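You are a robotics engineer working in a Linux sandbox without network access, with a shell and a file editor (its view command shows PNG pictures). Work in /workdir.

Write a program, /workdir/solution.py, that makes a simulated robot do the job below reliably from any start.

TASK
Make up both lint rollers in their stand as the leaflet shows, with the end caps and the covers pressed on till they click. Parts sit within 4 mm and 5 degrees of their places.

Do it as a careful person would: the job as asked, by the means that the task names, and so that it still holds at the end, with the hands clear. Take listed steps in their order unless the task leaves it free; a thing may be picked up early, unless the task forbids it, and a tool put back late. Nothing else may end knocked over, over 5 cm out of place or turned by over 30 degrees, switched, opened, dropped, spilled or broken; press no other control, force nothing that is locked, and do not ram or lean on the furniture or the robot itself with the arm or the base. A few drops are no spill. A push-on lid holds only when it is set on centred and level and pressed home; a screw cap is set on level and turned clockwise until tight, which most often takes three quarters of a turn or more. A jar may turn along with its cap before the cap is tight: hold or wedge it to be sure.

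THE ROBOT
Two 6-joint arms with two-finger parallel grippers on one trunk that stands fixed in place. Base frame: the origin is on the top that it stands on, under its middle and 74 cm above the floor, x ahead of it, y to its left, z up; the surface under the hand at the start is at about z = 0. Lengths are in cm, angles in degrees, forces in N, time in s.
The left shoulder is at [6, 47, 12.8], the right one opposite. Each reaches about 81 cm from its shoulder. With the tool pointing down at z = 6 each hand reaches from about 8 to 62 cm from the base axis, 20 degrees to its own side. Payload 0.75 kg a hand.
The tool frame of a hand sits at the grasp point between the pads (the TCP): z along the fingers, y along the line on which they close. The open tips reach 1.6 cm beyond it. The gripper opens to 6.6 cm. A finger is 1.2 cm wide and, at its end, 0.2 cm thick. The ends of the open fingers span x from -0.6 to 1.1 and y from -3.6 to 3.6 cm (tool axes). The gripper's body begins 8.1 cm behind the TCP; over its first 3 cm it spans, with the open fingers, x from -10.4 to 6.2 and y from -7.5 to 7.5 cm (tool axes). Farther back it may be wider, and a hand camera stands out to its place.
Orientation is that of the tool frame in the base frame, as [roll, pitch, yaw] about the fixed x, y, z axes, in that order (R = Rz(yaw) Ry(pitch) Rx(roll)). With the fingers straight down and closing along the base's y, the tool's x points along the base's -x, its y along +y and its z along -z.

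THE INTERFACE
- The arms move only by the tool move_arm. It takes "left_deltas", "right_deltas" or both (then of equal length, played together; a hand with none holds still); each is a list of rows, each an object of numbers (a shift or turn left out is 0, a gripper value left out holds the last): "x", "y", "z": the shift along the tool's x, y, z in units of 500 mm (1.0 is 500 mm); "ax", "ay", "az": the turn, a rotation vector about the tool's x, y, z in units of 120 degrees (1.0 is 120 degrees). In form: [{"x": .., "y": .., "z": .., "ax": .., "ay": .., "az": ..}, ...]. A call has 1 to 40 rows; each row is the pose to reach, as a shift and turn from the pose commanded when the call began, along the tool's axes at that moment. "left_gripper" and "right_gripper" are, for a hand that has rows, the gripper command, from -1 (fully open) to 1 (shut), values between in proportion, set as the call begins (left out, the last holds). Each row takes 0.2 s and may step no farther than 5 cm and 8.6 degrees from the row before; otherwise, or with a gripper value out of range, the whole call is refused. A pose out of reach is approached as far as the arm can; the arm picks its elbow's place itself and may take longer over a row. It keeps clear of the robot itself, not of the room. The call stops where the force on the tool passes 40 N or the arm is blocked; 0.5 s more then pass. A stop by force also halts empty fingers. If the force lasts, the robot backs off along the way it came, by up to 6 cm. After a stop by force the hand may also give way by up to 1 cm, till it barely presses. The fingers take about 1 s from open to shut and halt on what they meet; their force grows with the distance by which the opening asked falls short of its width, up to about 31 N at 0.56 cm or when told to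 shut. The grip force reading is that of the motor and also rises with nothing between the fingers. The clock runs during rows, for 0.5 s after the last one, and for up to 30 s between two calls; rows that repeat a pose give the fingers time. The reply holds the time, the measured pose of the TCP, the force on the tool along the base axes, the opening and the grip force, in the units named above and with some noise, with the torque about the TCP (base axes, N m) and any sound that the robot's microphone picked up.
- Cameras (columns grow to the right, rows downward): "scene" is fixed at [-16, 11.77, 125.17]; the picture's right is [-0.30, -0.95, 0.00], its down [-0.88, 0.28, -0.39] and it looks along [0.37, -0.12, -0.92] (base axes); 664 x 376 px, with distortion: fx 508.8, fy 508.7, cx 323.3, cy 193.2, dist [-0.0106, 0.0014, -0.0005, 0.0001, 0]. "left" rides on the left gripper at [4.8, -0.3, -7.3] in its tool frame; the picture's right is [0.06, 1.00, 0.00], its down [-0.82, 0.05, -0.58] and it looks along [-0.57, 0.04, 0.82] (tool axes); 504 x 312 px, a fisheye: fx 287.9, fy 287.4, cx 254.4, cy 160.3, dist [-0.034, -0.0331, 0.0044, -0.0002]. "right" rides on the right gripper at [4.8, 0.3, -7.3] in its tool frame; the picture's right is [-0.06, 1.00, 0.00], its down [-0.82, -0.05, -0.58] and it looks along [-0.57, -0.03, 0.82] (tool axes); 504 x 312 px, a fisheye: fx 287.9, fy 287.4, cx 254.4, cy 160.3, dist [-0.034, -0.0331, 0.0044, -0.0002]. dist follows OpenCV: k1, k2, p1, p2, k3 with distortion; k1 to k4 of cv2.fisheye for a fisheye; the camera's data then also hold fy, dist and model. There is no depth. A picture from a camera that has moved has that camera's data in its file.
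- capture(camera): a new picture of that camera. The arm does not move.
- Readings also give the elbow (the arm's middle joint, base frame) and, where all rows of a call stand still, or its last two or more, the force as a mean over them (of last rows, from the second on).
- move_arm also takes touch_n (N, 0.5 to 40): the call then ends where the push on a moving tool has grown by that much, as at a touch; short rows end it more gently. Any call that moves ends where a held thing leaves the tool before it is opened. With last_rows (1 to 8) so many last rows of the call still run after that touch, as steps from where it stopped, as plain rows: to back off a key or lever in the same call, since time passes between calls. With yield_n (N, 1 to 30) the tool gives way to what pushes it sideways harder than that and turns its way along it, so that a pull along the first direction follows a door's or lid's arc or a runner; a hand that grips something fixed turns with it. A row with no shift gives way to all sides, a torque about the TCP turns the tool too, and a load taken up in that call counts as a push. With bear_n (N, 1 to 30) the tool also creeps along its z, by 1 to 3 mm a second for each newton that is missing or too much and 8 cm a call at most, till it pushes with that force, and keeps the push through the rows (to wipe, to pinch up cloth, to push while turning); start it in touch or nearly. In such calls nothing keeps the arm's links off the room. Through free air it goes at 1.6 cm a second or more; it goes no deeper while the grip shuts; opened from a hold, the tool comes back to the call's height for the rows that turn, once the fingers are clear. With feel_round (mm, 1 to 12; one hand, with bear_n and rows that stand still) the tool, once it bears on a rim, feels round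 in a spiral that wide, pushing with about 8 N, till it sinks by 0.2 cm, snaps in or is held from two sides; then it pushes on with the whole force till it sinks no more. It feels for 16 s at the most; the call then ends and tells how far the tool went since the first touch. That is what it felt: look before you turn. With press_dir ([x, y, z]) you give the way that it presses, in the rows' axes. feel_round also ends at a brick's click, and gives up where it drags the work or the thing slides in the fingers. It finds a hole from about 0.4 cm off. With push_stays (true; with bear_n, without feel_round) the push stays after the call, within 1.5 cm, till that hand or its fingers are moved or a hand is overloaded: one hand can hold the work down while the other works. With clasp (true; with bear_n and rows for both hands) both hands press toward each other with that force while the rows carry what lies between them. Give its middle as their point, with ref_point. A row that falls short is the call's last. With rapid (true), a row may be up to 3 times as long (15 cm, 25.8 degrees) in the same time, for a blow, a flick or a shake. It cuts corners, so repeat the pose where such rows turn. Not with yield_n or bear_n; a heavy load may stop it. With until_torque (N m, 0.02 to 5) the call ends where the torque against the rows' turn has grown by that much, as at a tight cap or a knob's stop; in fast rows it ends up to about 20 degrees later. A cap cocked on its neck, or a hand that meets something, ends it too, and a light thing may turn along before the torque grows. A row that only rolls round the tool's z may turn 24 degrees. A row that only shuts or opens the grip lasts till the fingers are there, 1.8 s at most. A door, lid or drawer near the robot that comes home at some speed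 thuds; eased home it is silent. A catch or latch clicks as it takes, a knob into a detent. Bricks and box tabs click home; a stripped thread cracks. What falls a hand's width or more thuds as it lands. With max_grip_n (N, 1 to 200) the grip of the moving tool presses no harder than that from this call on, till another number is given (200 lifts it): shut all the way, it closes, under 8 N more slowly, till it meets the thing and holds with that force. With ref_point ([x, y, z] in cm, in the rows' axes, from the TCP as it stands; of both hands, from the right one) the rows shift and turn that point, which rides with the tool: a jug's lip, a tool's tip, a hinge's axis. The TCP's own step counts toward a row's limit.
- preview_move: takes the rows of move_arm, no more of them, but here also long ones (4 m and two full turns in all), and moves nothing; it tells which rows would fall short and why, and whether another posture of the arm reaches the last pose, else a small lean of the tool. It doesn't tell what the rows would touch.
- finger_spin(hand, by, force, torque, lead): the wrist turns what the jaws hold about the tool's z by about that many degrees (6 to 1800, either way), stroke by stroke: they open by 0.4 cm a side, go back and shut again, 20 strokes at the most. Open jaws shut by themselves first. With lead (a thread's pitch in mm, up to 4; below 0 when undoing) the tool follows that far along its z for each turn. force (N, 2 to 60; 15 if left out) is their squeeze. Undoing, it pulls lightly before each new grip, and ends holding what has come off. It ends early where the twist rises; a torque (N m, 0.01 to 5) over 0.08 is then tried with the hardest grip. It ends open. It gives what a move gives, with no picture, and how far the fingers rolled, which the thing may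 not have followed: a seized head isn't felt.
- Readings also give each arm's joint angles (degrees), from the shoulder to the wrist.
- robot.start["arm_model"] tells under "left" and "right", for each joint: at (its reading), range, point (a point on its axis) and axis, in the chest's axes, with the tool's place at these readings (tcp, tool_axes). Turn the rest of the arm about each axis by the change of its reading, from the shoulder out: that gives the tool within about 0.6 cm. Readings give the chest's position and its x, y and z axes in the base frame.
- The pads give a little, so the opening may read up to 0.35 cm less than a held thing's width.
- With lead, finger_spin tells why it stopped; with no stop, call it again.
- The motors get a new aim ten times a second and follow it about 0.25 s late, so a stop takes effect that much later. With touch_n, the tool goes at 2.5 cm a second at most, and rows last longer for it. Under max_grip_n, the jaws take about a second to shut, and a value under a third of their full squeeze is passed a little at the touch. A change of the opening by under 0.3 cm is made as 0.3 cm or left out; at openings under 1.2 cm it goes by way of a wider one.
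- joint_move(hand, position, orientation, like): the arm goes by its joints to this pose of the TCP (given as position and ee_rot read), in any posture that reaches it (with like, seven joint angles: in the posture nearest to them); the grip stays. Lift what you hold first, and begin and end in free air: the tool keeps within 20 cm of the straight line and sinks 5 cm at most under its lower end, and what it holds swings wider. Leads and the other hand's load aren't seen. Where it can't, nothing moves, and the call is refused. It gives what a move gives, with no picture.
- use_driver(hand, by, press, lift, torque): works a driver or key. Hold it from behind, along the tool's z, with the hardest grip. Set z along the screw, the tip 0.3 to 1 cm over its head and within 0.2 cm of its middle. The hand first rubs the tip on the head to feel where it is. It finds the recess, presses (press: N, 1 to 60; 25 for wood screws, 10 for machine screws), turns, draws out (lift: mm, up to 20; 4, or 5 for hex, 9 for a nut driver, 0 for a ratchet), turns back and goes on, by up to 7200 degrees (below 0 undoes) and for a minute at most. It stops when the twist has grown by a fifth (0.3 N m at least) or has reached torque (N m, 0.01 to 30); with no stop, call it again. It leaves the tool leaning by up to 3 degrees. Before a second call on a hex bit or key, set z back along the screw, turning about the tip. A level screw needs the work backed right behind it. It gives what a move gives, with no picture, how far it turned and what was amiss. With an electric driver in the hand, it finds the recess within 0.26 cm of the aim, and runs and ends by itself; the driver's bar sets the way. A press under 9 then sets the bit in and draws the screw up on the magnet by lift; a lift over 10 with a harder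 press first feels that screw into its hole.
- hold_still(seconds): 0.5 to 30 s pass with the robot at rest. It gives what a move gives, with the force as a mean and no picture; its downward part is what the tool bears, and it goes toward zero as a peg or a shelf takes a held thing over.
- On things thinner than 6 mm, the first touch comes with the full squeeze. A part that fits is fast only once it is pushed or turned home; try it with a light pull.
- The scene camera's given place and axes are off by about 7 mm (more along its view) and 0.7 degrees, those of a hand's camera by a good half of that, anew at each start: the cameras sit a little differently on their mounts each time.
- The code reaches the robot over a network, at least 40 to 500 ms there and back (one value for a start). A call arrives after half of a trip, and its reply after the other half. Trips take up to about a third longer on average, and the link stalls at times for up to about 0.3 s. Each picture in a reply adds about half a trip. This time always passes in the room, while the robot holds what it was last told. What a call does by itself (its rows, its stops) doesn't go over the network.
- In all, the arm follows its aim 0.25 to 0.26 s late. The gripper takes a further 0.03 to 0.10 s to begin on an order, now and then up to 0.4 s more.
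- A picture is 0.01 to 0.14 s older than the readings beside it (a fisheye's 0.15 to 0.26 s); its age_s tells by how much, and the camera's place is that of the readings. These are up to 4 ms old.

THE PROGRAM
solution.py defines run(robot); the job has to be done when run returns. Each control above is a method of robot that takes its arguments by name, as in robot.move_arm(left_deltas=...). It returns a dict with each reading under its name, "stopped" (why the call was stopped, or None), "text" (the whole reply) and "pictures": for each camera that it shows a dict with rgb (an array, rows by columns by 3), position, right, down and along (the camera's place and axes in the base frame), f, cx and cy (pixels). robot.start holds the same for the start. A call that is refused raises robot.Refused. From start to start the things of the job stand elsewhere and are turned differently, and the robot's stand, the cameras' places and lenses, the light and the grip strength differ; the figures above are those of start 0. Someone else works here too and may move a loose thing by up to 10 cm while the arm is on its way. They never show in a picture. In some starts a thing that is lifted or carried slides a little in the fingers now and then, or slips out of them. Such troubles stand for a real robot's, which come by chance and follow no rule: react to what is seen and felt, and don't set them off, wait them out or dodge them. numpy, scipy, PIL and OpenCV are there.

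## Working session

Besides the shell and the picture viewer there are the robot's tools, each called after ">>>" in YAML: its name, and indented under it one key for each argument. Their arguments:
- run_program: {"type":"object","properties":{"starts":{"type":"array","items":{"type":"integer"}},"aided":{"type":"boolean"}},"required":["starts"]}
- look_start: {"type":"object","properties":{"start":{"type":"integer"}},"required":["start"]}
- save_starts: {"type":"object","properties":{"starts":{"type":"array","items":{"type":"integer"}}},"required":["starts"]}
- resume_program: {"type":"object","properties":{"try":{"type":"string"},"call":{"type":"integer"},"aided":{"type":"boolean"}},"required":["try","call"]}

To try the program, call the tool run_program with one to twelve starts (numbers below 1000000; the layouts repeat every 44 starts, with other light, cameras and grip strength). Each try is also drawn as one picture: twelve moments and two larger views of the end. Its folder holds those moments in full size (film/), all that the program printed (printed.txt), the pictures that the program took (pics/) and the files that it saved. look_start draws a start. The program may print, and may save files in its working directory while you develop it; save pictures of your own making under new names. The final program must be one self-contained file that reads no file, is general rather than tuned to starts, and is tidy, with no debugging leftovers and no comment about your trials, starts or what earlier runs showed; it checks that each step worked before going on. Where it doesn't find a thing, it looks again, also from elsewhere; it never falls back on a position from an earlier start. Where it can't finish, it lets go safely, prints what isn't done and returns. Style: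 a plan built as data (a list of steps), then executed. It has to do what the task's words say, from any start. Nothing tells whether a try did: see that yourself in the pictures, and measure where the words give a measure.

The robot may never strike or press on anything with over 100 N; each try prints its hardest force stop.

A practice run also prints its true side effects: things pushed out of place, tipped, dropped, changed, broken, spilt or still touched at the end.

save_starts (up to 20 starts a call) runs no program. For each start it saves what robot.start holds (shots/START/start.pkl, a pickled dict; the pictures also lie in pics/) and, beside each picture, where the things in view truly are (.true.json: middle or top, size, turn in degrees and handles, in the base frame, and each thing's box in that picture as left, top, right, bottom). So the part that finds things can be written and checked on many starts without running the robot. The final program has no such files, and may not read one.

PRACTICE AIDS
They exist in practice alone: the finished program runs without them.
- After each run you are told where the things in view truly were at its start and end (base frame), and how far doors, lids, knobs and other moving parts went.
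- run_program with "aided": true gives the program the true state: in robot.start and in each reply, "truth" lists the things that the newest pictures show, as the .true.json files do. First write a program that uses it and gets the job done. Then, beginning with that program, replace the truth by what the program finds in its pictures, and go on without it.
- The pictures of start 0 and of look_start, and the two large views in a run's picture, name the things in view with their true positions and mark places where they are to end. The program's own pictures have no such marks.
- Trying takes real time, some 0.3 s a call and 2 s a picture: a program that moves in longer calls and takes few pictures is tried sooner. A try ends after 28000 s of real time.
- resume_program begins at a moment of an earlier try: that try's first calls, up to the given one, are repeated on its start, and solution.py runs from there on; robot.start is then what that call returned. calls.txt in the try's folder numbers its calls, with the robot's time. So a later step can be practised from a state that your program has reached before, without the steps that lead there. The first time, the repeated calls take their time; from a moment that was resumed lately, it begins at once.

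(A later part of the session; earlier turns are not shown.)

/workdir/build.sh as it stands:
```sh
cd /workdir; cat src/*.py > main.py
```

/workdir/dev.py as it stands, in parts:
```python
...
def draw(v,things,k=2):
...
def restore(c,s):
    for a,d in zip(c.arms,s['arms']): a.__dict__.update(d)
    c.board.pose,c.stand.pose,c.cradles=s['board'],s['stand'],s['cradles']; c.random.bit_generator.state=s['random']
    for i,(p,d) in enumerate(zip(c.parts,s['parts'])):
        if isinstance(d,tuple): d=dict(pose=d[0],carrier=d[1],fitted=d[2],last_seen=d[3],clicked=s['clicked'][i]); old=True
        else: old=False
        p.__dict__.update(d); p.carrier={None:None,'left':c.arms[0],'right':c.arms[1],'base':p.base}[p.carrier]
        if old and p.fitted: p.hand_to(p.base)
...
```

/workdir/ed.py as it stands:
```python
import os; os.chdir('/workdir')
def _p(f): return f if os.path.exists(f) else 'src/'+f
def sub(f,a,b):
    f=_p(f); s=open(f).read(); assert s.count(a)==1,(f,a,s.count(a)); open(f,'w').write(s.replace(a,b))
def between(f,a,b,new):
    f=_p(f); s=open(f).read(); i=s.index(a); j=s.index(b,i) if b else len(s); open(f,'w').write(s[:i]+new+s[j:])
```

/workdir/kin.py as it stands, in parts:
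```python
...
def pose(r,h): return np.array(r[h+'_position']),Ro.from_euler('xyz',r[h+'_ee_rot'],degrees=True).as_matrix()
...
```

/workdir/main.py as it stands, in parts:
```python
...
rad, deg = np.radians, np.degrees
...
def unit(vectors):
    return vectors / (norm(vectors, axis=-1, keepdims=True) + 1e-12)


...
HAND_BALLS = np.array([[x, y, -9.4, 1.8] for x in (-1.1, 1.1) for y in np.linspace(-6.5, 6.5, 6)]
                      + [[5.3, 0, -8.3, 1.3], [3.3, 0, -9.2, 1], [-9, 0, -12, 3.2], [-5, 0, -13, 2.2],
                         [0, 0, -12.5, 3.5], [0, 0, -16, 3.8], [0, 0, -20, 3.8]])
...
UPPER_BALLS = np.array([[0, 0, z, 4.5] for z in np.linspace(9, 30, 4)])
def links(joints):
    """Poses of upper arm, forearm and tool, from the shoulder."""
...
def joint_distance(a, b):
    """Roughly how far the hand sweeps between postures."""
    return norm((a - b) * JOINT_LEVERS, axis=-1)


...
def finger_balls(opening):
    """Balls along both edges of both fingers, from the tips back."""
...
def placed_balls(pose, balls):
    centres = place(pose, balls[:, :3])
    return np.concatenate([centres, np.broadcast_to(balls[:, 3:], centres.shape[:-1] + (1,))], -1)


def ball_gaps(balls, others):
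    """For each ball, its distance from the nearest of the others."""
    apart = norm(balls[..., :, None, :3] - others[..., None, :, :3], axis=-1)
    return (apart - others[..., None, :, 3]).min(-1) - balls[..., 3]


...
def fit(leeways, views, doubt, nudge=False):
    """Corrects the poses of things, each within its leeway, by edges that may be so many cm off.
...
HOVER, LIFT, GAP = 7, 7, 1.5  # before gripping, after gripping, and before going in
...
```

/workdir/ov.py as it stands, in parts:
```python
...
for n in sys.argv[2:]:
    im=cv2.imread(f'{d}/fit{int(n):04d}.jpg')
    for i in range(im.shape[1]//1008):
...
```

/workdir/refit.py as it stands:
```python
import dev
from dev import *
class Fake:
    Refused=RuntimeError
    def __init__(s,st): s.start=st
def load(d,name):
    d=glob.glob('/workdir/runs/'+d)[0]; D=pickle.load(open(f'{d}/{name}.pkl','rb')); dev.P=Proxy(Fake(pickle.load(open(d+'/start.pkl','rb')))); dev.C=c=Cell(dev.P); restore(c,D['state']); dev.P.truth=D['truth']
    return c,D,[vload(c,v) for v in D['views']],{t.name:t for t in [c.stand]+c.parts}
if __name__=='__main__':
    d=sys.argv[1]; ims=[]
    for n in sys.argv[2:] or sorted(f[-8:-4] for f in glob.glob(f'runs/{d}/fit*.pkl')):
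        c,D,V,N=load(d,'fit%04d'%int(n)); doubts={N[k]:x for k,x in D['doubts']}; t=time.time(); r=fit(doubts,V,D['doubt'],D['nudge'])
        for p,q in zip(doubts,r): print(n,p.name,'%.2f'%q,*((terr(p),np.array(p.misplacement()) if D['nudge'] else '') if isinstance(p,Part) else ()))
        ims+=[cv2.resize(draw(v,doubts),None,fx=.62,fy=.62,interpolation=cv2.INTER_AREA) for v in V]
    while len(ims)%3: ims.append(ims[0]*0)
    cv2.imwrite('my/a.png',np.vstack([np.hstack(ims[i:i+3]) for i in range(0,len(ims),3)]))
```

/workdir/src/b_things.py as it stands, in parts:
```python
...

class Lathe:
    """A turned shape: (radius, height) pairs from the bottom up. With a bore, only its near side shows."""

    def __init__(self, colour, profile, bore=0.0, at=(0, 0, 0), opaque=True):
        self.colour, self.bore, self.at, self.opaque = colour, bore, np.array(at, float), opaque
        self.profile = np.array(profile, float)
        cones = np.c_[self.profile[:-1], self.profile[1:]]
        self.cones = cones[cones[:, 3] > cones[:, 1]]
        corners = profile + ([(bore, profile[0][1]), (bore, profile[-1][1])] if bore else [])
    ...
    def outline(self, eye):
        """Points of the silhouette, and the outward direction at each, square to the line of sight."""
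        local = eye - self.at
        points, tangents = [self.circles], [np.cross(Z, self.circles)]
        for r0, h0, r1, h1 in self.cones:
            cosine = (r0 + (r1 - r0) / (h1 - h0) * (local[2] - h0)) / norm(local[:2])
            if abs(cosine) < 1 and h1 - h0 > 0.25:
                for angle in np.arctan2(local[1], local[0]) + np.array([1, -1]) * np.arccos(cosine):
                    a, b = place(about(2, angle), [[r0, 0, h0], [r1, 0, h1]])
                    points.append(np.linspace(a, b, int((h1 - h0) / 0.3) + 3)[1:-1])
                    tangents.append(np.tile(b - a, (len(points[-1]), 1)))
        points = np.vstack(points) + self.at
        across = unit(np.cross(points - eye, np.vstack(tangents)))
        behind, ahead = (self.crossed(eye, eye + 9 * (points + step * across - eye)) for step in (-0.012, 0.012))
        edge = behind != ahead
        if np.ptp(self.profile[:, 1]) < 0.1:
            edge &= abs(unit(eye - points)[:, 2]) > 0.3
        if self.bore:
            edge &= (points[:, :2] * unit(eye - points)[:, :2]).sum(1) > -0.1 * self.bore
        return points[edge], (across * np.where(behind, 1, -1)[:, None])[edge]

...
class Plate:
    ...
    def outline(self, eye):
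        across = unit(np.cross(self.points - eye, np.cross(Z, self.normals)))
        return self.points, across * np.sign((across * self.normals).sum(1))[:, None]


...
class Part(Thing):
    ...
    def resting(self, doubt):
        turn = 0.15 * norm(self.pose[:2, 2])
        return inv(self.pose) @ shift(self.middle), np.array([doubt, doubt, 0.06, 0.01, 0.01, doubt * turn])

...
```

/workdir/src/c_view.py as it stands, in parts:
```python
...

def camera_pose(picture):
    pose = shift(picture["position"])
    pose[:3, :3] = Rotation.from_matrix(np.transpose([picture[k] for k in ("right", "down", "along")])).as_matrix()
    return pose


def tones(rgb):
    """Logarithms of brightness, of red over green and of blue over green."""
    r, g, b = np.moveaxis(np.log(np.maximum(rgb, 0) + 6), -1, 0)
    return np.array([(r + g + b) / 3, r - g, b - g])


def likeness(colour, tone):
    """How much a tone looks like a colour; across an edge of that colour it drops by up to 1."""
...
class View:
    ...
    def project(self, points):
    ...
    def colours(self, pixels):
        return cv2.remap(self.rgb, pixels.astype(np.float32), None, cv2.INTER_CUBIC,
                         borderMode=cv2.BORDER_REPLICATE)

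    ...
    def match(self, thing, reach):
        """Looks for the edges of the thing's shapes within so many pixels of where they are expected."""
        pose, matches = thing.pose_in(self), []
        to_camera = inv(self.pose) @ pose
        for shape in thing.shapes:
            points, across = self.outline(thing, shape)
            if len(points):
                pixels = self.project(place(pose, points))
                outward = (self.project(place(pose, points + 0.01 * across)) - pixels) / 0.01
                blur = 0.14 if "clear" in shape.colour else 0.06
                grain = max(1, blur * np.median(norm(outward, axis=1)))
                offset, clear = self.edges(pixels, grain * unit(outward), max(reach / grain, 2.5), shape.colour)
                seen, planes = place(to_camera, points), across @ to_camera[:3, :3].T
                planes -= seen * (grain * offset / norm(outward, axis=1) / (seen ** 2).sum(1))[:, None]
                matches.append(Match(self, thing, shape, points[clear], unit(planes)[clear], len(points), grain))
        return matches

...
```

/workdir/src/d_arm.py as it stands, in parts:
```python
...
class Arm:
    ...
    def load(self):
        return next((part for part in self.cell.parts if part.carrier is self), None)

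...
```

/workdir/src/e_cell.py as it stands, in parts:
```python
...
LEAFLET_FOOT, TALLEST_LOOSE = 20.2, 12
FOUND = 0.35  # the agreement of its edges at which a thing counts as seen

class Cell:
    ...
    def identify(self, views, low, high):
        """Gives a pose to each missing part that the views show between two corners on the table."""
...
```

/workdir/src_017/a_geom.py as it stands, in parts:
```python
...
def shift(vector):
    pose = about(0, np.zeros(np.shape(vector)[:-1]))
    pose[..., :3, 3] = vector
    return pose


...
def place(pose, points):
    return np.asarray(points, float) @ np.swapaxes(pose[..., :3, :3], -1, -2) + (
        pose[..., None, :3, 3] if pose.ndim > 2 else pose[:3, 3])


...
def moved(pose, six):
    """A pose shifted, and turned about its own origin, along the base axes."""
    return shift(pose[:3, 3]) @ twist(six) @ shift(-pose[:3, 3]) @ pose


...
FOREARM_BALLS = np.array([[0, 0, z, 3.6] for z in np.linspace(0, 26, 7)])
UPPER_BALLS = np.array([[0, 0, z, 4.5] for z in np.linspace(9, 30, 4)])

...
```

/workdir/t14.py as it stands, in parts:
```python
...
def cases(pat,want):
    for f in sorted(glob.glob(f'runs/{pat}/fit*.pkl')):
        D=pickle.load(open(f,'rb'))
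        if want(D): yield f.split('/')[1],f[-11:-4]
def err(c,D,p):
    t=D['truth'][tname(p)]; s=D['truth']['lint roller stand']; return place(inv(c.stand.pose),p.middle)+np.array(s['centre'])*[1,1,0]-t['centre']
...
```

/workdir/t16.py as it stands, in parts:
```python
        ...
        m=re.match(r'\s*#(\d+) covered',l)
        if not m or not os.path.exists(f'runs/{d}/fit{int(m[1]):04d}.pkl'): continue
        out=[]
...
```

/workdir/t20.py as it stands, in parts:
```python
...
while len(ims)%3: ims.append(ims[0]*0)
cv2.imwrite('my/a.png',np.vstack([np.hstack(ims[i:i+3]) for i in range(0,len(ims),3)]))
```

```bash
cd /workdir && cat > mv.py <<'EOF'
import sys,cv2,numpy as np,glob
T=[]
for a in sys.argv[1:]:
    d,n=a.split(':'); im=cv2.imread(glob.glob(f'runs/{d}')[0]+f'/fit{int(n):04d}.jpg')
    for i in range(im.shape[1]//1008):
        t=cv2.resize(im[:,i*1008:i*1008+1008],None,fx=.62,fy=.62,interpolation=cv2.INTER_AREA); cv2.putText(t,a[-12:],(4,16),0,.55,(0,255,255),1); T.append(t)
c=3 if len(T)>4 else 2
while len(T)%c: T.append(T[0]*0)
cv2.imwrite('my/a.png',np.vstack([np.hstack(T[i:i+c]) for i in range(0,len(T),c)]))
EOF
python3 mv.py 021_start51:539 021_start51:557 021_start51:574 021_start55:536 021_start49:547 021_start49:550 021_start58:523 021_start50:630; grep -n -B12 "Could not set the small cap" runs/021_start54/log.txt | cut -c1-200; grep -n -B8 -A2 "Could not set" runs/021_start58/log.txt | cut -c1-300; grep -n -A14 "identify" runs/021_start57/log.txt | head -30 | cut -c1-160
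```

```text
188-  #423 fit large handle 0.26 moved 0.11 cm 0.1 deg true [30.1, 8.8, 12.3] tilt 0 (#423) err [-0.11  0.   -0.05] mis [ 0.12 -0.02  0.08]
189-  #423 fit large roll 0.38 moved 0.11 cm 0.1 deg true [30.0, 8.9, 16.6] tilt 0 (#423) err [-0.01 -0.08 -0.05] mis [0.02 0.   0.  ]
190-== #423 t=520 begin set the small cap in its place
191-  grasp left h 2.0 pitch 75 cam over tool z [-0.15 -0.04 -0.99] open 4.6 0.1 s
192-  #430 fit small cap 0.62 moved 0.03 cm 0.0 deg true [39.8, 5.6, 1.6] tilt 0 (#430) err [ 0.05 -0.02  0.04] mis 
193-  #431 slide reach [-0.56 -0.05 -3.46] left [ 0.16 -0.24  0.71] 0.8 deg F [ 13.9 -15.3   0.8] w 4.6
194-  #432 slide reach [ 0.16 -0.24  0.71] left [-0.06  0.08 -0.09] 0.1 deg F [-0.2  1.9 -7.2] w 4.6
195-  #434 fit small cap 0.70 moved 0.03 cm 0.2 deg true [39.8, 5.6, 1.6] tilt 0 (#434) err [ 0.02 -0.02  0.04] mis 
196-  #435 slide creep [-0.18  0.04 -0.89] left [-0.05  0.   -0.03] 0.3 deg F [ 14.2 -15.9   0.9] w 4.6
197-  #436 slide creep [-0.18 -0.   -0.88] left [-0.02 -0.08 -0.26] 0.4 deg F [ 4.3 -3.4  3.4] w 4.6
198-  #437 slide creep [-0.14 -0.06 -0.89] left [-0.06  0.08 -0.46] 0.3 deg F [ 2.7 -2.7  5.6] w 4.6
199-  #438 slide close_work [0.   0.   9.27] left [0.11 0.13 0.51] 0.3 deg F [-12.6  13.7  -5.3] w 4.6
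200:Could not set the small cap in its place: the small cap is not where it was.
45-  #188 fit small handle 0.70 moved 0.08 cm 0.1 deg true [31.3, 15.9, 4.2] tilt 90 (#188) err [-0.13  0.07 -0.09] mis 
46-  #189 slide creep [-0.22  0.01 -0.87] left [-0.07 -0.06 -0.06] 0.1 deg F [ 2.7 -1.3  4.3] w 4.03
47-  #190 slide creep [-0.26 -0.03 -0.86] left [ 0.04  0.02 -0.02] 0.4 deg F [ 1.1 -0.3  2.6] w 4.03
48-  #191 slide creep [-0.22 -0.   -0.87] left [-0.07 -0.02  0.01] 0.1 deg F [ 1.6 -0.9  4.4] w 4.03
49-  #192 slide creep [-0.27 -0.01 -0.86] left [-0.04  0.01  0.05] 0.2 deg F [ 1.3 -0.8  4.2] w 4.03
50-  #194 slide take [0. 0. 7.] left [-0.01 -0.04  0.29] 0.6 deg F [-0.7  1.2 -6.6] w 1.8
51-  #203 refused joint_move it found no way there; nothing moved right [ 43.14 -79.09   0.   149.44   2.89 103.37 -70.46] from [array([-78.9,  20. ,  95.4,  87.2,  49.3,  70.1]), array([ 36.9, -36.7, 131.7,  28.7,  81. , -85.2])]
52-  #203 move_arm TEXT ["right hand out of reach, approached as far as the arm can: row 23 (row 23: the arm would meet the robot's body; short by 0.4 cm and 1.0 degrees)"]
53:Could not set the small handle in its place: a move of the right arm ended early (out of reach).
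54-== #204 t=280 begin set the small handle in its place
55-  #219 inhand small handle shift [ 0.08  0.   -0.07] turn [-0.03 -0.2  -0.12]
2:  #125 identify 26 views 37 s
3-     large handle [32.47 36.15  4.11] axis [ 1. -0.  0.] true [32.3, 35.9, 4.2] tilt 90 (#125) err [-0.07  0.07 -0.09]
4-     large roll [ 29.62 -17.95   5.72] axis [-0.01  0.01  1.  ] true [29.7, -18.1, 5.8] tilt 0 (#125) err [-0.04 -0.04 -0.08]
5-     large cap [39.64  6.83  1.49] axis [-0.   -0.02  1.  ] true [39.5, 6.7, 1.6] tilt 0 (#125) err [ 0.06 -0.01 -0.11]
6-     large cover [42.39 -4.19  3.36] axis [-0.44 -0.9  -0.  ] true [42.4, -4.3, 3.4] tilt 90 (#125) err [-0.04 -0.02 -0.04]
7-     small handle [31.42 26.13  4.17] axis [ 1. -0.  0.] true [31.3, 25.9, 4.2] tilt 90 (#125) err [-0.06  0.05 -0.03]
8-     small roll MISSING
9-     small cap [45.91 21.52  1.57] axis [-0.06 -0.05  1.  ] true [45.7, 21.4, 1.6] tilt 0 (#125) err [ 0.05  0.01 -0.03]
10-     small cover [ 40.36 -25.98   3.08] axis [-0.23  0.97  0.03] true [40.4, -26.1, 2.9] tilt 90 (#125) err [ 0.04 -0.02  0.18]
11:  #139 identify 29 views 4 s
12-     small roll MISSING
13:  #152 identify 32 views 3 s
14-     small roll MISSING
15:  #166 identify 35 views 3 s
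16-     small roll [ 17.64 -20.11   4.75] axis [-0.  0.  1.] true [17.7, -20.4, 4.8] tilt 0 (#166) err [-0.    0.04 -0.05]
17-== #166 t=243 begin set the large handle in its place
18-  grasp left h 13.9 pitch 15 cam under tool z [-0.26  0.   -0.97] open 4.640000000000001 0.1 s
19-  #173 fit large handle 0.71 moved 0.05 cm 0.2 deg true [32.3, 35.9, 4.2] tilt 90 (#173) err [-0.03  0.1  -0.12] mis 
20-  #174 slide reach [-0.77 -0.08 -3.32] left [-0.1   0.06 -0.01] 0.2 deg F [1.7 0.4 4.9] w 4.6
21-  #176 fit large handle 0.73 moved 0.05 cm 0.0 deg true [32.3, 35.9, 4.2] tilt 90 (#176) err [ 0.01  0.09 -0.12] mis 
22-  #177 slide creep [-0.25  0.03 -0.86] left [ 0.04  0.02 -0.05] 0.2 deg F [1.8 0.3 4.9] w 4.6
23-  #178 slide creep [-0.21  0.02 -0.88] left [-0.09  0.01 -0.01] 0.1 deg F [1.7 0.2 4.2] w 4.6
24-  #179 slide creep [-0.27  0.02 -0.86] left [-0.02 -0.03  0.03] 0.2 deg F [ 1.6 -0.2  4.4] w 4.6
25-  #180 slide creep [-0.24 -0.01 -0.78] left [ 0.06  0.03 -0.07] 0.1 deg F [3.4 1.2 5.4] w 4.6
26-  #182 slide take [0. 0. 7.] left [ 0.07 -0.03 -0.02] 0.3 deg F [ 0.2 -0.2 -6.8] w 2.48
27-  #197 inhand large handle shift [ 0.16  0.   -0.19] turn [-0.06  0.05  0.24]
28-  #197 fit large handle 0.55 moved 0.01 cm 0.2 deg true [29.9, 13.9, 18.6] tilt 1 (#197) err [-0.1   0.05 -0.09] mis [0.46 6.24 0.85]
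29-  #197 fit stand 0.69 moved 0.10 cm 0.1 deg
--
202:  #513 identify 3 views 1 s
```

View /workdir/my/a.png

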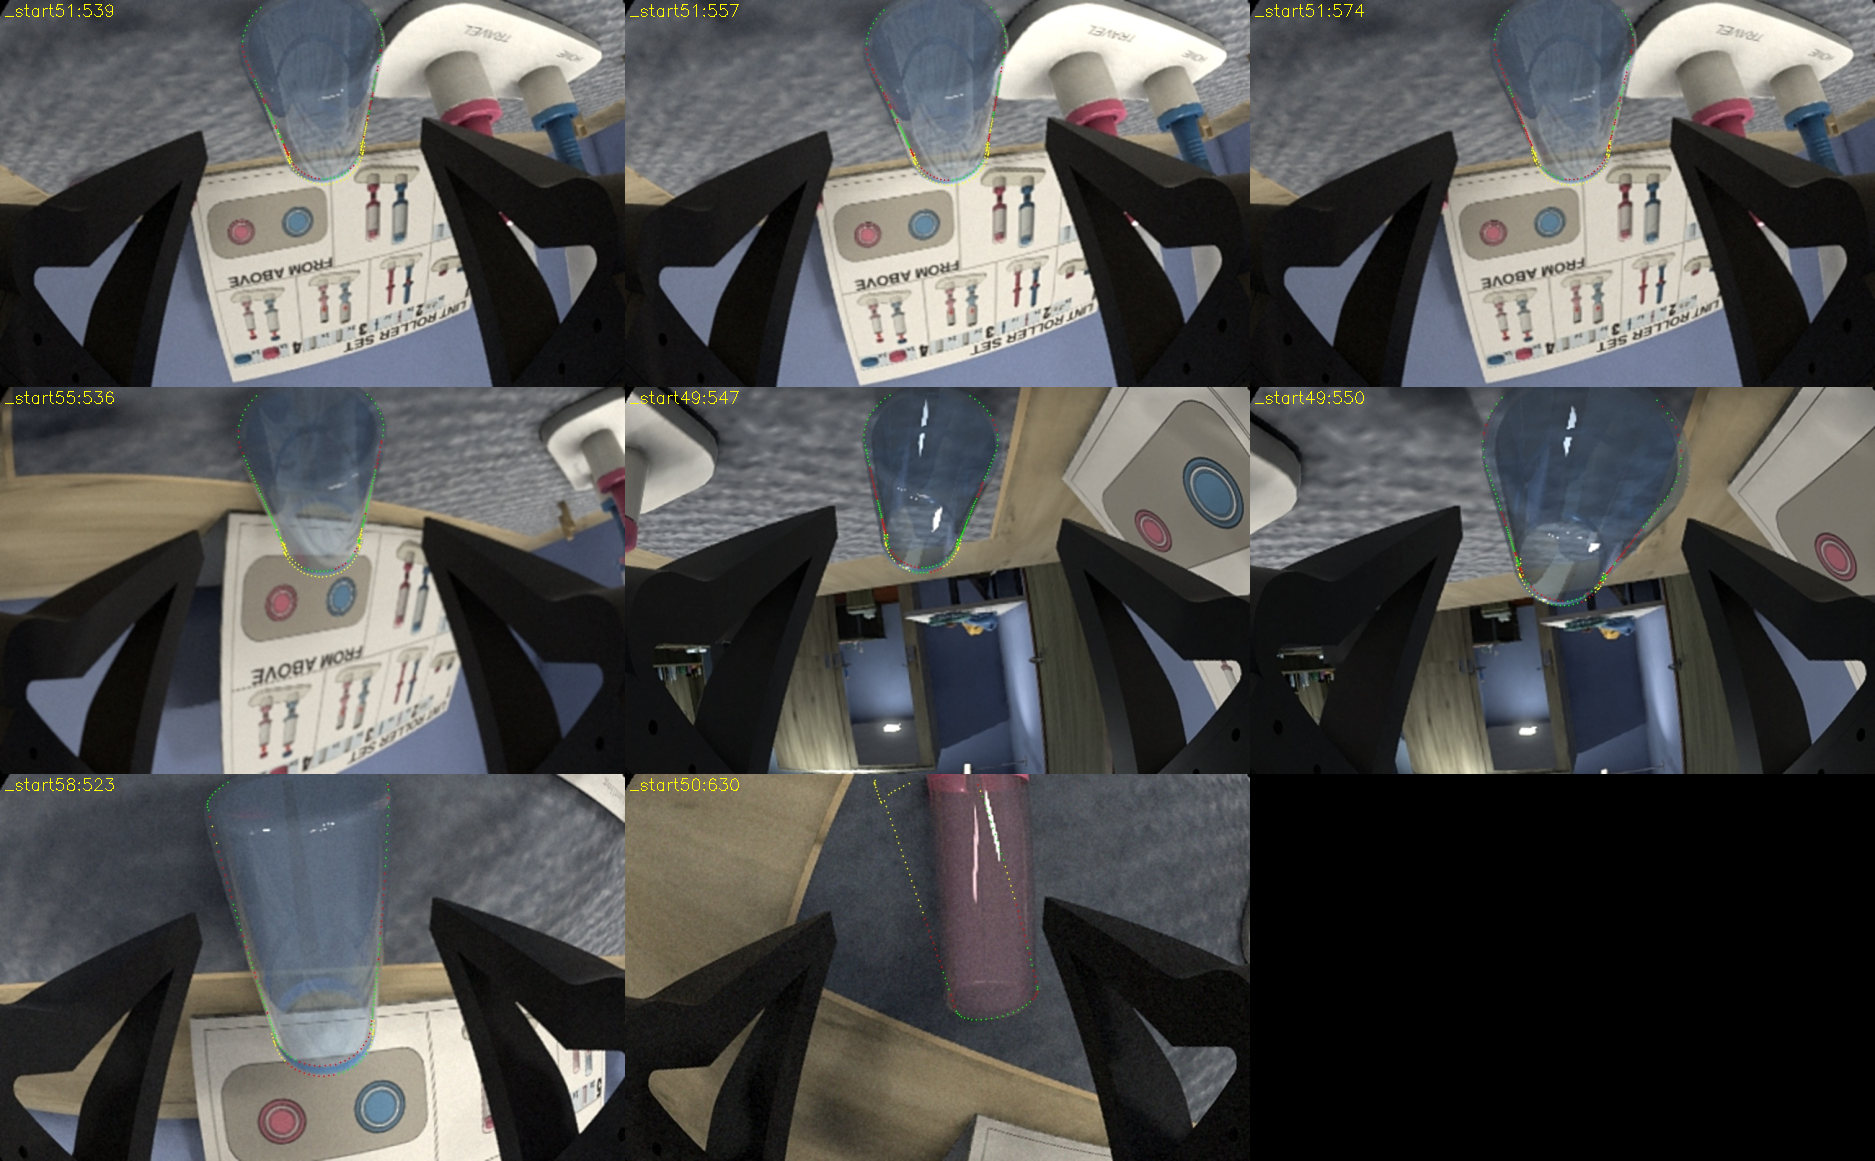

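```bash
cd /workdir && python3 - <<'EOF'
from ed import *
sub('b_things.py','''        if np.ptp(self.profile[:, 1]) < 0.1:
            edge &= abs(unit(eye - points)[:, 2]) > 0.3
        if self.bore:
            edge &= (points[:, :2] * unit(eye - points)[:, :2]).sum(1) > -0.1 * self.bore
''','''        sight = unit(eye - points)
        if np.ptp(self.profile[:, 1]) < 0.1:
            edge &= abs(sight[:, 2]) > 0.3
        if self.bore:
            edge &= ((points[:, :2] * sight[:, :2]).sum(1) > -0.1 * self.bore) & (abs(sight[:, 2]) < 0.82)
''')
EOF
sh build.sh; cat > t23.py <<'EOF'
from t14 import *
on=np.vstack([finger_balls(6.6),HAND_BALLS]); a=rad([36.9,-36.7,131.7,28.7,81,-85.2]); b=rad([43.14,-79.09,149.44,2.89,103.37,-70.46]); print(int(joint_distance(a,b)/1.5)+2)
q=np.linspace(a,b,8); up,fo,to=links(q); B=placed_balls(to,on); print(ball_gaps(B,placed_balls(up,UPPER_BALLS)).min(-1),ball_gaps(B,placed_balls(up,UPPER_BALLS)).argmin(-1),ball_gaps(B,np.array([[0,0,0,4.5]])).min(-1),to[:,:3,3])
R=[]
for d,n in cases('02[1]*',lambda D:'cover' in D['doubts'][0][0] and not D['nudge']):
    c,D,V,N=load(d,n); p=N[D['doubts'][0][0]]; e0=norm(err(c,D,p)); q=fit({p:p.resting(D['doubt'])},V,D['doubt'])[0]; e=norm(err(c,D,p))
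    if q<.36 or e>.4: print(d,n,p.name,'%.2f err %.1f -> %.1f'%(q,e0,e))
c,D,V,N=load('021_start57','id0125'); _fit=M.fit
def spy(lw,*a,**k):
    p=list(lw)[0]; b=p.middle; r=_fit(lw,*a,**k)
    if p.name=='small roll': print(p.name,'%.2f'%r[0],b,p.middle,p.pose[:3,2],len(a[0]))
    if p.name=='small roll' and norm(err(c,D,p))<1: cv2.imwrite('my/a.png',np.vstack([np.hstack([cv2.resize(draw(v,[p]),None,fx=.62,fy=.62,interpolation=cv2.INTER_AREA) for v in (a[0]*3)[i:i+3]]) for i in (0,3)]))
    return r
M.fit=spy; c.identify(V,D['low'],D['high'])
EOF
python3 t23.py
```

```text
29
[12.58 11.    9.49  7.84  6.04  4.26  2.5   0.85] [43 43 43 26 26 22 22 22] [12.14  9.91  7.69  5.35  2.94  0.55 -1.64 -2.75] [[ 8.97 18.59  7.48]
 [ 7.14 16.17  7.24]
 [ 5.53 13.73  6.76]
 [ 4.15 11.29  6.07]
 [ 3.01  8.88  5.21]
 [ 2.08  6.54  4.19]
 [ 1.37  4.29  3.04]
 [ 0.86  2.15  1.78]]
021_start47 fit0517 large cover 0.34 err 0.3 -> 1.3
021_start49 fit0547 large cover 0.46 err 1.0 -> 0.6
021_start49 fit0550 large cover 0.34 err 0.6 -> 0.5
021_start50 fit0518 large cover 0.19 err 0.6 -> 0.4
021_start50 fit0630 small cover 0.16 err 2.1 -> 1.1
021_start51 fit0512 large cover 0.18 err 4.3 -> 4.7
021_start51 fit0539 large cover 0.30 err 0.2 -> 0.4
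021_start51 fit0574 large cover 0.25 err 0.2 -> 0.4
021_start52 fit0538 large cover 0.29 err 0.2 -> 1.0
021_start53 fit0507 large cover 0.39 err 0.3 -> 0.5
021_start53 fit0610 small cover 0.29 err 0.1 -> 0.2
021_start54 fit0554 large cover 0.14 err 4.2 -> 2.8
021_start54 fit0575 large cover 0.52 err 0.1 -> 0.5
021_start55 fit0515 large cover 0.03 err 3.7 -> 3.8
021_start55 fit0556 large cover 0.25 err 0.1 -> 0.1
021_start57 fit0609 large cover 0.19 err 4.2 -> 4.8
021_start57 fit0733 small cover 0.36 err 0.4 -> 0.3
021_start57 fit0736 small cover 0.36 err 0.3 -> 0.3
021_start58 fit0520 large cover 0.20 err 1.5 -> 0.4
021_start58 fit0630 small cover 0.42 err 0.1 -> 0.4
small roll 0.12 [ 17.  -24.    4.8] [ 17.99 -24.18   3.69] [0.01 0.07 1.  ] 3
small roll 0.33 [ 17.5 -20.5   4.8] [ 17.61 -20.25   4.75] [-0.01 -0.03  1.  ] 4
small roll 0.03 [ 15.5 -26.5   4. ] [ 15.54 -27.22   4.8 ] [0.03 0.11 0.99] 3
small roll 0.07 [39.   3.   2.4] [38.63  3.86  2.73] [-1.    0.02 -0.1 ] 6
small roll 0.06 [ 13.5 -39.5   1.6] [ 11.81 -40.32   1.22] [-0.66  0.75  0.06] 2
small roll 0.05 [43.  11.5  2.4] [43.33 11.8   2.16] [ 0.67  0.74 -0.08] 6
small roll 0.11 [40.5 23.5  2.4] [40.97 24.07  2.28] [-0.83  0.48  0.3 ] 6
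small roll 0.12 [ 17.  -24.    4.8] [ 17.99 -24.18   3.69] [0.01 0.07 1.  ] 3
small roll 0.33 [ 17.5 -20.5   4.8] [ 17.61 -20.25   4.75] [-0.01 -0.03  1.  ] 4
small roll 0.03 [ 15.5 -26.5   4. ] [ 15.54 -27.22   4.8 ] [0.03 0.11 0.99] 3
small roll 0.06 [ 13.5 -39.5   1.6] [ 11.81 -40.32   1.22] [-0.66  0.75  0.06] 2
small roll 0.06 [43.5 11.5  2.4] [44.05 10.97  1.64] [ 0.59  0.81 -0.07] 6
small roll 0.07 [22.  23.   2.4] [21.09 23.01  1.43] [0.72 0.65 0.27] 6
small roll 0.12 [21.  43.5  2.4] [22.09 43.63  3.09] [-1.    0.02  0.04] 3
```

View /workdir/my/a.png

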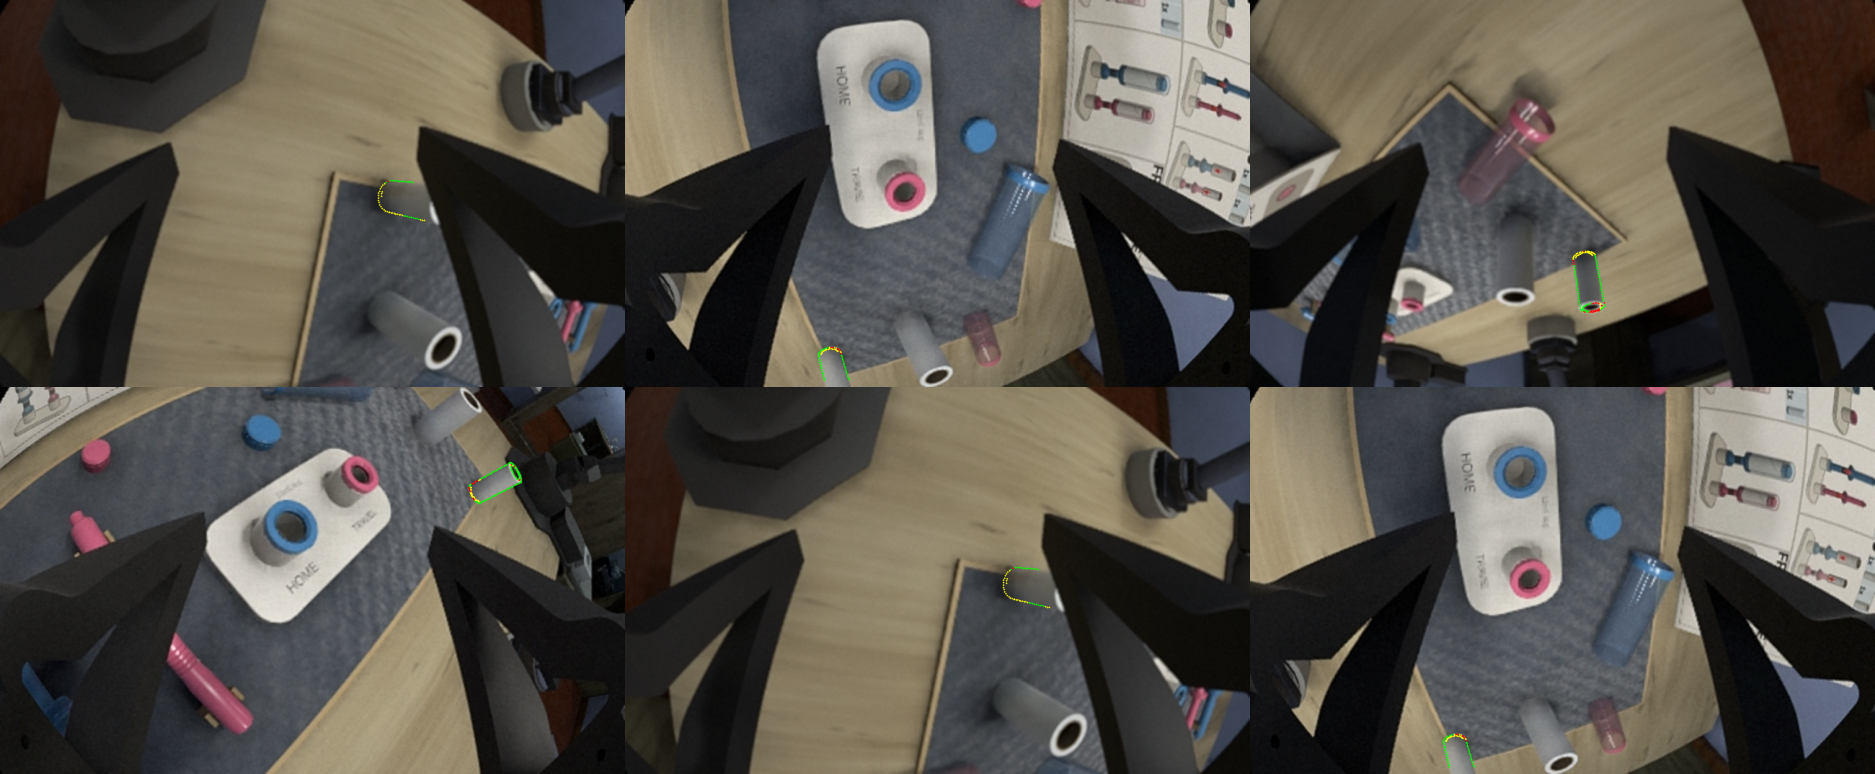

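```bash
cd /workdir && python3 - <<'EOF'
from ed import *
sub('e_cell.py','FOUND = 0.35 ','FOUND = 0.3 ')
sub('a_geom.py','np.linspace(9, 30, 4)','np.linspace(4, 30, 5)')
sub('b_things.py','(abs(sight[:, 2]) < 0.82)','(abs(sight[:, 2]) < GRAZE)')
sub('b_things.py','class Lathe:','GRAZE = 0.82\nclass Lathe:')
sub('c_view.py','blur = 0.14 if','blur = CLEAR if')
sub('c_view.py','def camera_pose','CLEAR = 0.14\ndef camera_pose')
EOF
sh build.sh; cat > t24.py <<'EOF'
from t14 import *
L=list(cases('0[12][189]*',lambda D:'cover' in D['doubts'][0][0] and not D['nudge'] and D['doubt']==1.0))
S=[load(d,n) for d,n in L]
def region(v,p):
    tube=p.shapes[1]; pts,ac=v.outline(p,tube); P=p.pose
    if len(pts)<5: return 0
    a,b=(likeness(tube.colour,tones(v.colours(v.project(place(P,pts+k*ac))[None])[0])) for k in (-.7,.7)); return (a-b).mean()
for M.CLEAR,M.GRAZE in eval(sys.argv[1]):
    E=[];Q=[];B=[];rng=np.random.default_rng(0)
    for c,D,V,N in S:
        restore(c,D['state']); p=N[D['doubts'][0][0]]; p0=p.pose; e0=norm(err(c,D,p))
        q=fit({p:p.resting(1)},V,1)[0]; e=err(c,D,p); ax=p.pose[:3,2]
        if e0>2: B.append((q,region(V[0],p))); continue
        E.append([e@ax,e@np.cross(Z,ax),e[2]]); Q.append((q,region(V[0],p)))
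        for k in range(2):
            a=rng.uniform(0,7); p.pose=moved(p0@shift(p.length/2*Z),[*(rng.uniform(3,6)*np.array([np.cos(a),np.sin(a)])),0,0,0,rng.normal(0,.2)])@shift(-p.length/2*Z)
            q=fit({p:p.resting(1)},V,1)[0]
            if norm(err(c,D,p))>1.5: B.append((q,region(V[0],p)))
    E=np.abs(E);Q=np.array(Q);B=np.array(B)
    print(M.CLEAR,M.GRAZE,len(E),len(B),'mean',E.mean(0),'max',E.max(0),'good',np.sort(Q[:,0])[:5],'bad',np.sort(B[:,0])[-7:],'region',np.sort(Q[:,1])[:5],np.sort(B[:,1])[-7:],flush=True)
EOF
(python3 t24.py "[(.14,1),(.14,.9),(.14,.82)]" > my/o1.txt 2>&1 &); python3 t24.py "[(.2,1),(.2,.9),(.2,.82),(.26,.9)]" > my/o2.txt 2>&1; cat my/o1.txt my/o2.txt
```

```text
0.14 1 44 87 mean [0.14 0.11 0.08] max [0.57 0.25 0.22] good [0.08 0.09 0.11 0.11 0.28] bad [0.18 0.2  0.22 0.24 0.28 0.43 0.47] region [0.34 0.38 0.4  0.42 0.43] [0.52 0.55 0.66 0.67 0.68 0.7  0.73]
0.14 0.9 44 87 mean [0.16 0.11 0.08] max [0.6  0.25 0.22] good [0.17 0.21 0.22 0.25 0.3 ] bad [0.2  0.21 0.22 0.24 0.28 0.43 0.47] region [0.34 0.38 0.4  0.42 0.43] [0.52 0.55 0.66 0.67 0.68 0.7  0.73]
0.14 0.82 44 90 mean [0.17 0.11 0.08] max [0.6  0.25 0.22] good [0.19 0.2  0.25 0.25 0.3 ] bad [0.28 0.29 0.3  0.31 0.38 0.43 0.47] region [0.34 0.38 0.4  0.42 0.43] [0.53 0.55 0.66 0.67 0.68 0.7  0.73]
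0.2 1 44 84 mean [0.16 0.09 0.08] max [0.55 0.26 0.21] good [0.11 0.12 0.12 0.15 0.33] bad [0.2  0.21 0.22 0.23 0.35 0.44 0.54] region [0.32 0.38 0.38 0.42 0.42] [0.58 0.64 0.67 0.69 0.7  0.71 0.73]
0.2 0.9 44 84 mean [0.17 0.09 0.08] max [0.57 0.26 0.21] good [0.24 0.25 0.27 0.38 0.38] bad [0.21 0.22 0.23 0.28 0.35 0.44 0.54] region [0.32 0.38 0.38 0.42 0.42] [0.58 0.64 0.67 0.69 0.7  0.71 0.73]
0.2 0.82 44 87 mean [0.18 0.09 0.08] max [0.57 0.26 0.21] good [0.29 0.32 0.34 0.34 0.38] bad [0.32 0.35 0.41 0.43 0.44 0.44 0.54] region [0.32 0.38 0.4  0.42 0.42] [0.58 0.64 0.67 0.69 0.7  0.71 0.73]
0.26 0.9 44 84 mean [0.18 0.1  0.08] max [0.58 0.25 0.21] good [0.28 0.28 0.29 0.41 0.42] bad [0.24 0.3  0.41 0.42 0.46 0.52 0.57] region [0.33 0.38 0.38 0.42 0.42] [0.66 0.66 0.68 0.7  0.71 0.73 0.78]
```

```bash
cd /workdir && python3 - <<'EOF'
from ed import *
sub('b_things.py','(abs(sight[:, 2]) < GRAZE)','(abs(sight[:, 2]) < 0.86)')
sub('b_things.py','GRAZE = 0.82\n','')
sub('c_view.py','blur = CLEAR if','blur = 0.2 if')
sub('c_view.py','CLEAR = 0.14\n','')
EOF
sh build.sh; cat > t25.py <<'EOF'
from t14 import *
R={}
for d,n in cases(sys.argv[1],lambda D:not D['nudge'] and D['doubt']==1.0):
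    c,D,V,N=load(d,n); p=N[D['doubts'][0][0]]; p0=p.pose
    if abs(p0[2,2])>.5 or norm(err(c,D,p))>2 or p.kind=='cap': continue
    h=inv(p0)@V[0].tools[V[0].arm]@shift(HOVER*Z); key=(p.name,round(-deg(np.arcsin(h[2,2]))/15)*15,'under' if h[2,0]<0 else 'over')
    row=[]
    for s in (0,-5,-3,3,5):
        p.pose=p0@shift(s*Z); q=fit({p:p.resting(1)},V,1)[0]; row.append(q if s==0 or norm(err(c,D,p))>1.2 else 0)
    R.setdefault(key,[]).append(row)
for k in sorted(R): print(k,len(R[k]),'good min %.2f'%np.min(R[k],0)[0],'bad max',np.max(R[k],0)[1:])
EOF
python3 t25.py '0[12][189]*'
```

```text
('large cover', 0, 'over') 3 good min 0.48 bad max [0.1  0.   0.16 0.13]
('large cover', 0, 'under') 4 good min 0.52 bad max [0.49 0.49 0.29 0.15]
('large cover', 15, 'over') 9 good min 0.38 bad max [0.2  0.   0.14 0.15]
('large cover', 30, 'over') 3 good min 0.53 bad max [0.41 0.52 0.   0.25]
('large cover', 30, 'under') 1 good min 0.62 bad max [0.27 0.28 0.35 0.33]
('large cover', 45, 'over') 5 good min 0.38 bad max [0.4  0.34 0.4  0.52]
('large handle', 15, 'over') 13 good min 0.63 bad max [0.24 0.35 0.   0.3 ]
('large handle', 15, 'under') 8 good min 0.63 bad max [0.48 0.56 0.27 0.17]
('large roll', 15, 'over') 3 good min 0.53 bad max [0.11 0.16 0.59 0.57]
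('small cover', 0, 'under') 2 good min 0.63 bad max [0.48 0.48 0.13 0.09]
('small cover', 15, 'over') 12 good min 0.43 bad max [0.14 0.31 0.21 0.21]
('small cover', 15, 'under') 5 good min 0.54 bad max [0.43 0.44 0.22 0.1 ]
('small handle', 15, 'over') 12 good min 0.67 bad max [0.19 0.33 0.   0.28]
('small handle', 15, 'under') 9 good min 0.52 bad max [0.35 0.45 0.17 0.14]
('small roll', 15, 'over') 2 good min 0.46 bad max [0.09 0.13 0.5  0.48]
```

```bash
cd /workdir && cat > t26.py <<'EOF'
from t14 import *
R={}
for d,n in list(cases('0[12][189]*',lambda D:not D['nudge'] and D['doubt']==1.0))[int(sys.argv[1])::2]:
    c,D,V,N=load(d,n); p=N[D['doubts'][0][0]]; p0=p.pose
    if abs(p0[2,2])>.5 or norm(err(c,D,p))>2 or p.kind=='cap': continue
    h=inv(p0)@V[0].tools[V[0].arm]@shift(HOVER*Z); key=(p.name,round(-deg(np.arcsin(h[2,2]))/15)*15,'under' if h[2,0]<0 else 'over')
    row=[]
    for s in np.arange(-8,8.1,1):
        p.pose=p0@shift(s*Z); q=fit({p:p.resting(1)},V,1)[0]; row.append((q,err(c,D,p)@p0[:3,2]))
    R.setdefault(key,[]).append(row)
pickle.dump(R,open(f'my/ax{sys.argv[1]}.pkl','wb'))
EOF
(python3 t26.py 0 &); python3 t26.py 1; sleep 8; python3 - <<'EOF'
import pickle,numpy as np
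R={}
for i in (0,1):
    for k,v in pickle.load(open(f'/workdir/my/ax{i}.pkl','rb')).items(): R.setdefault(k,[]).extend(v)
for k in sorted(R):
    A=np.array(R[k]); out=[]
    for s in (0,-4,-3,-2,2,3,4):
        bad=0
        for a in A:
            c=[a[8+s+o] for o in (0,-2,2,-4,4)]; best=c[0]
            for x in c[1:]:
                if x[0]>best[0]+.04: best=x
            alarm=best[0]<.2 or abs(best[1]-s)>1.8
            bad+=alarm if s==0 else (not alarm and abs(best[1])>1.5)
        out.append(int(bad))
    print(k,len(A),'false alarms',out[0],'missed',out[1:])
EOF
```

```text
('large cover', 0, 'over') 3 false alarms 0 missed [0, 0, 0, 0, 0, 0]
('large cover', 0, 'under') 4 false alarms 0 missed [0, 0, 0, 0, 0, 0]
('large cover', 15, 'over') 9 false alarms 0 missed [0, 0, 0, 0, 0, 0]
('large cover', 30, 'over') 3 false alarms 0 missed [0, 0, 0, 0, 0, 0]
('large cover', 30, 'under') 1 false alarms 0 missed [0, 0, 0, 0, 0, 0]
('large cover', 45, 'over') 5 false alarms 2 missed [0, 0, 0, 0, 1, 3]
('large handle', 15, 'over') 13 false alarms 0 missed [0, 0, 0, 0, 0, 0]
('large handle', 15, 'under') 8 false alarms 0 missed [0, 0, 0, 0, 0, 0]
('large roll', 15, 'over') 3 false alarms 0 missed [0, 0, 0, 0, 0, 0]
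('small cover', 0, 'under') 2 false alarms 0 missed [0, 0, 0, 0, 0, 0]
('small cover', 15, 'over') 12 false alarms 0 missed [0, 0, 0, 0, 0, 0]
('small cover', 15, 'under') 5 false alarms 0 missed [0, 0, 0, 0, 0, 0]
('small handle', 15, 'over') 12 false alarms 0 missed [0, 0, 0, 0, 0, 0]
('small handle', 15, 'under') 9 false alarms 0 missed [0, 0, 0, 0, 0, 0]
('small roll', 15, 'over') 2 false alarms 1 missed [0, 0, 0, 1, 0, 1]
```

```bash
cd /workdir && ls && cat build.sh && wc -l src/*.py main.py && cat solution.py
```

```text
__pycache__
build.sh
cal2.pkl
cal2.py
cam0.py
col.py
design.py
dev.py
dev_survey.py
ed.py
fake.py
fr.py
fr2.py
g.npy
kin.py
main.py
mont.py
mv.py
my
off1.py
off2.py
off3.py
off4.py
ov.py
pics
prof.py
prof2.py
refit.py
rep.py
runs
shots
solution.py
src
src_017
start0
t1.py
t10.py
t11.py
t12.py
t13.py
t14.py
t15.py
t16.py
t17.py
t18.py
t19.py
t2.py
t20.py
t21.py
t22.py
t23.py
t24.py
t25.py
t26.py
t3.py
t4.py
t5.py
t6.py
t7.py
t8.py
t9.py
tools_truth.py
cd /workdir; cat src/*.py > main.py
   197 src/a_geom.py
   246 src/b_things.py
   308 src/c_view.py
   289 src/d_arm.py
   191 src/e_cell.py
    82 src/f_grasp.py
   229 src/g_steps.py
    64 src/h_plan.py
  1606 main.py
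  3212 total
import sys; sys.path.insert(0,'/workdir')
import dev
def run(robot): dev.whole(robot)
```

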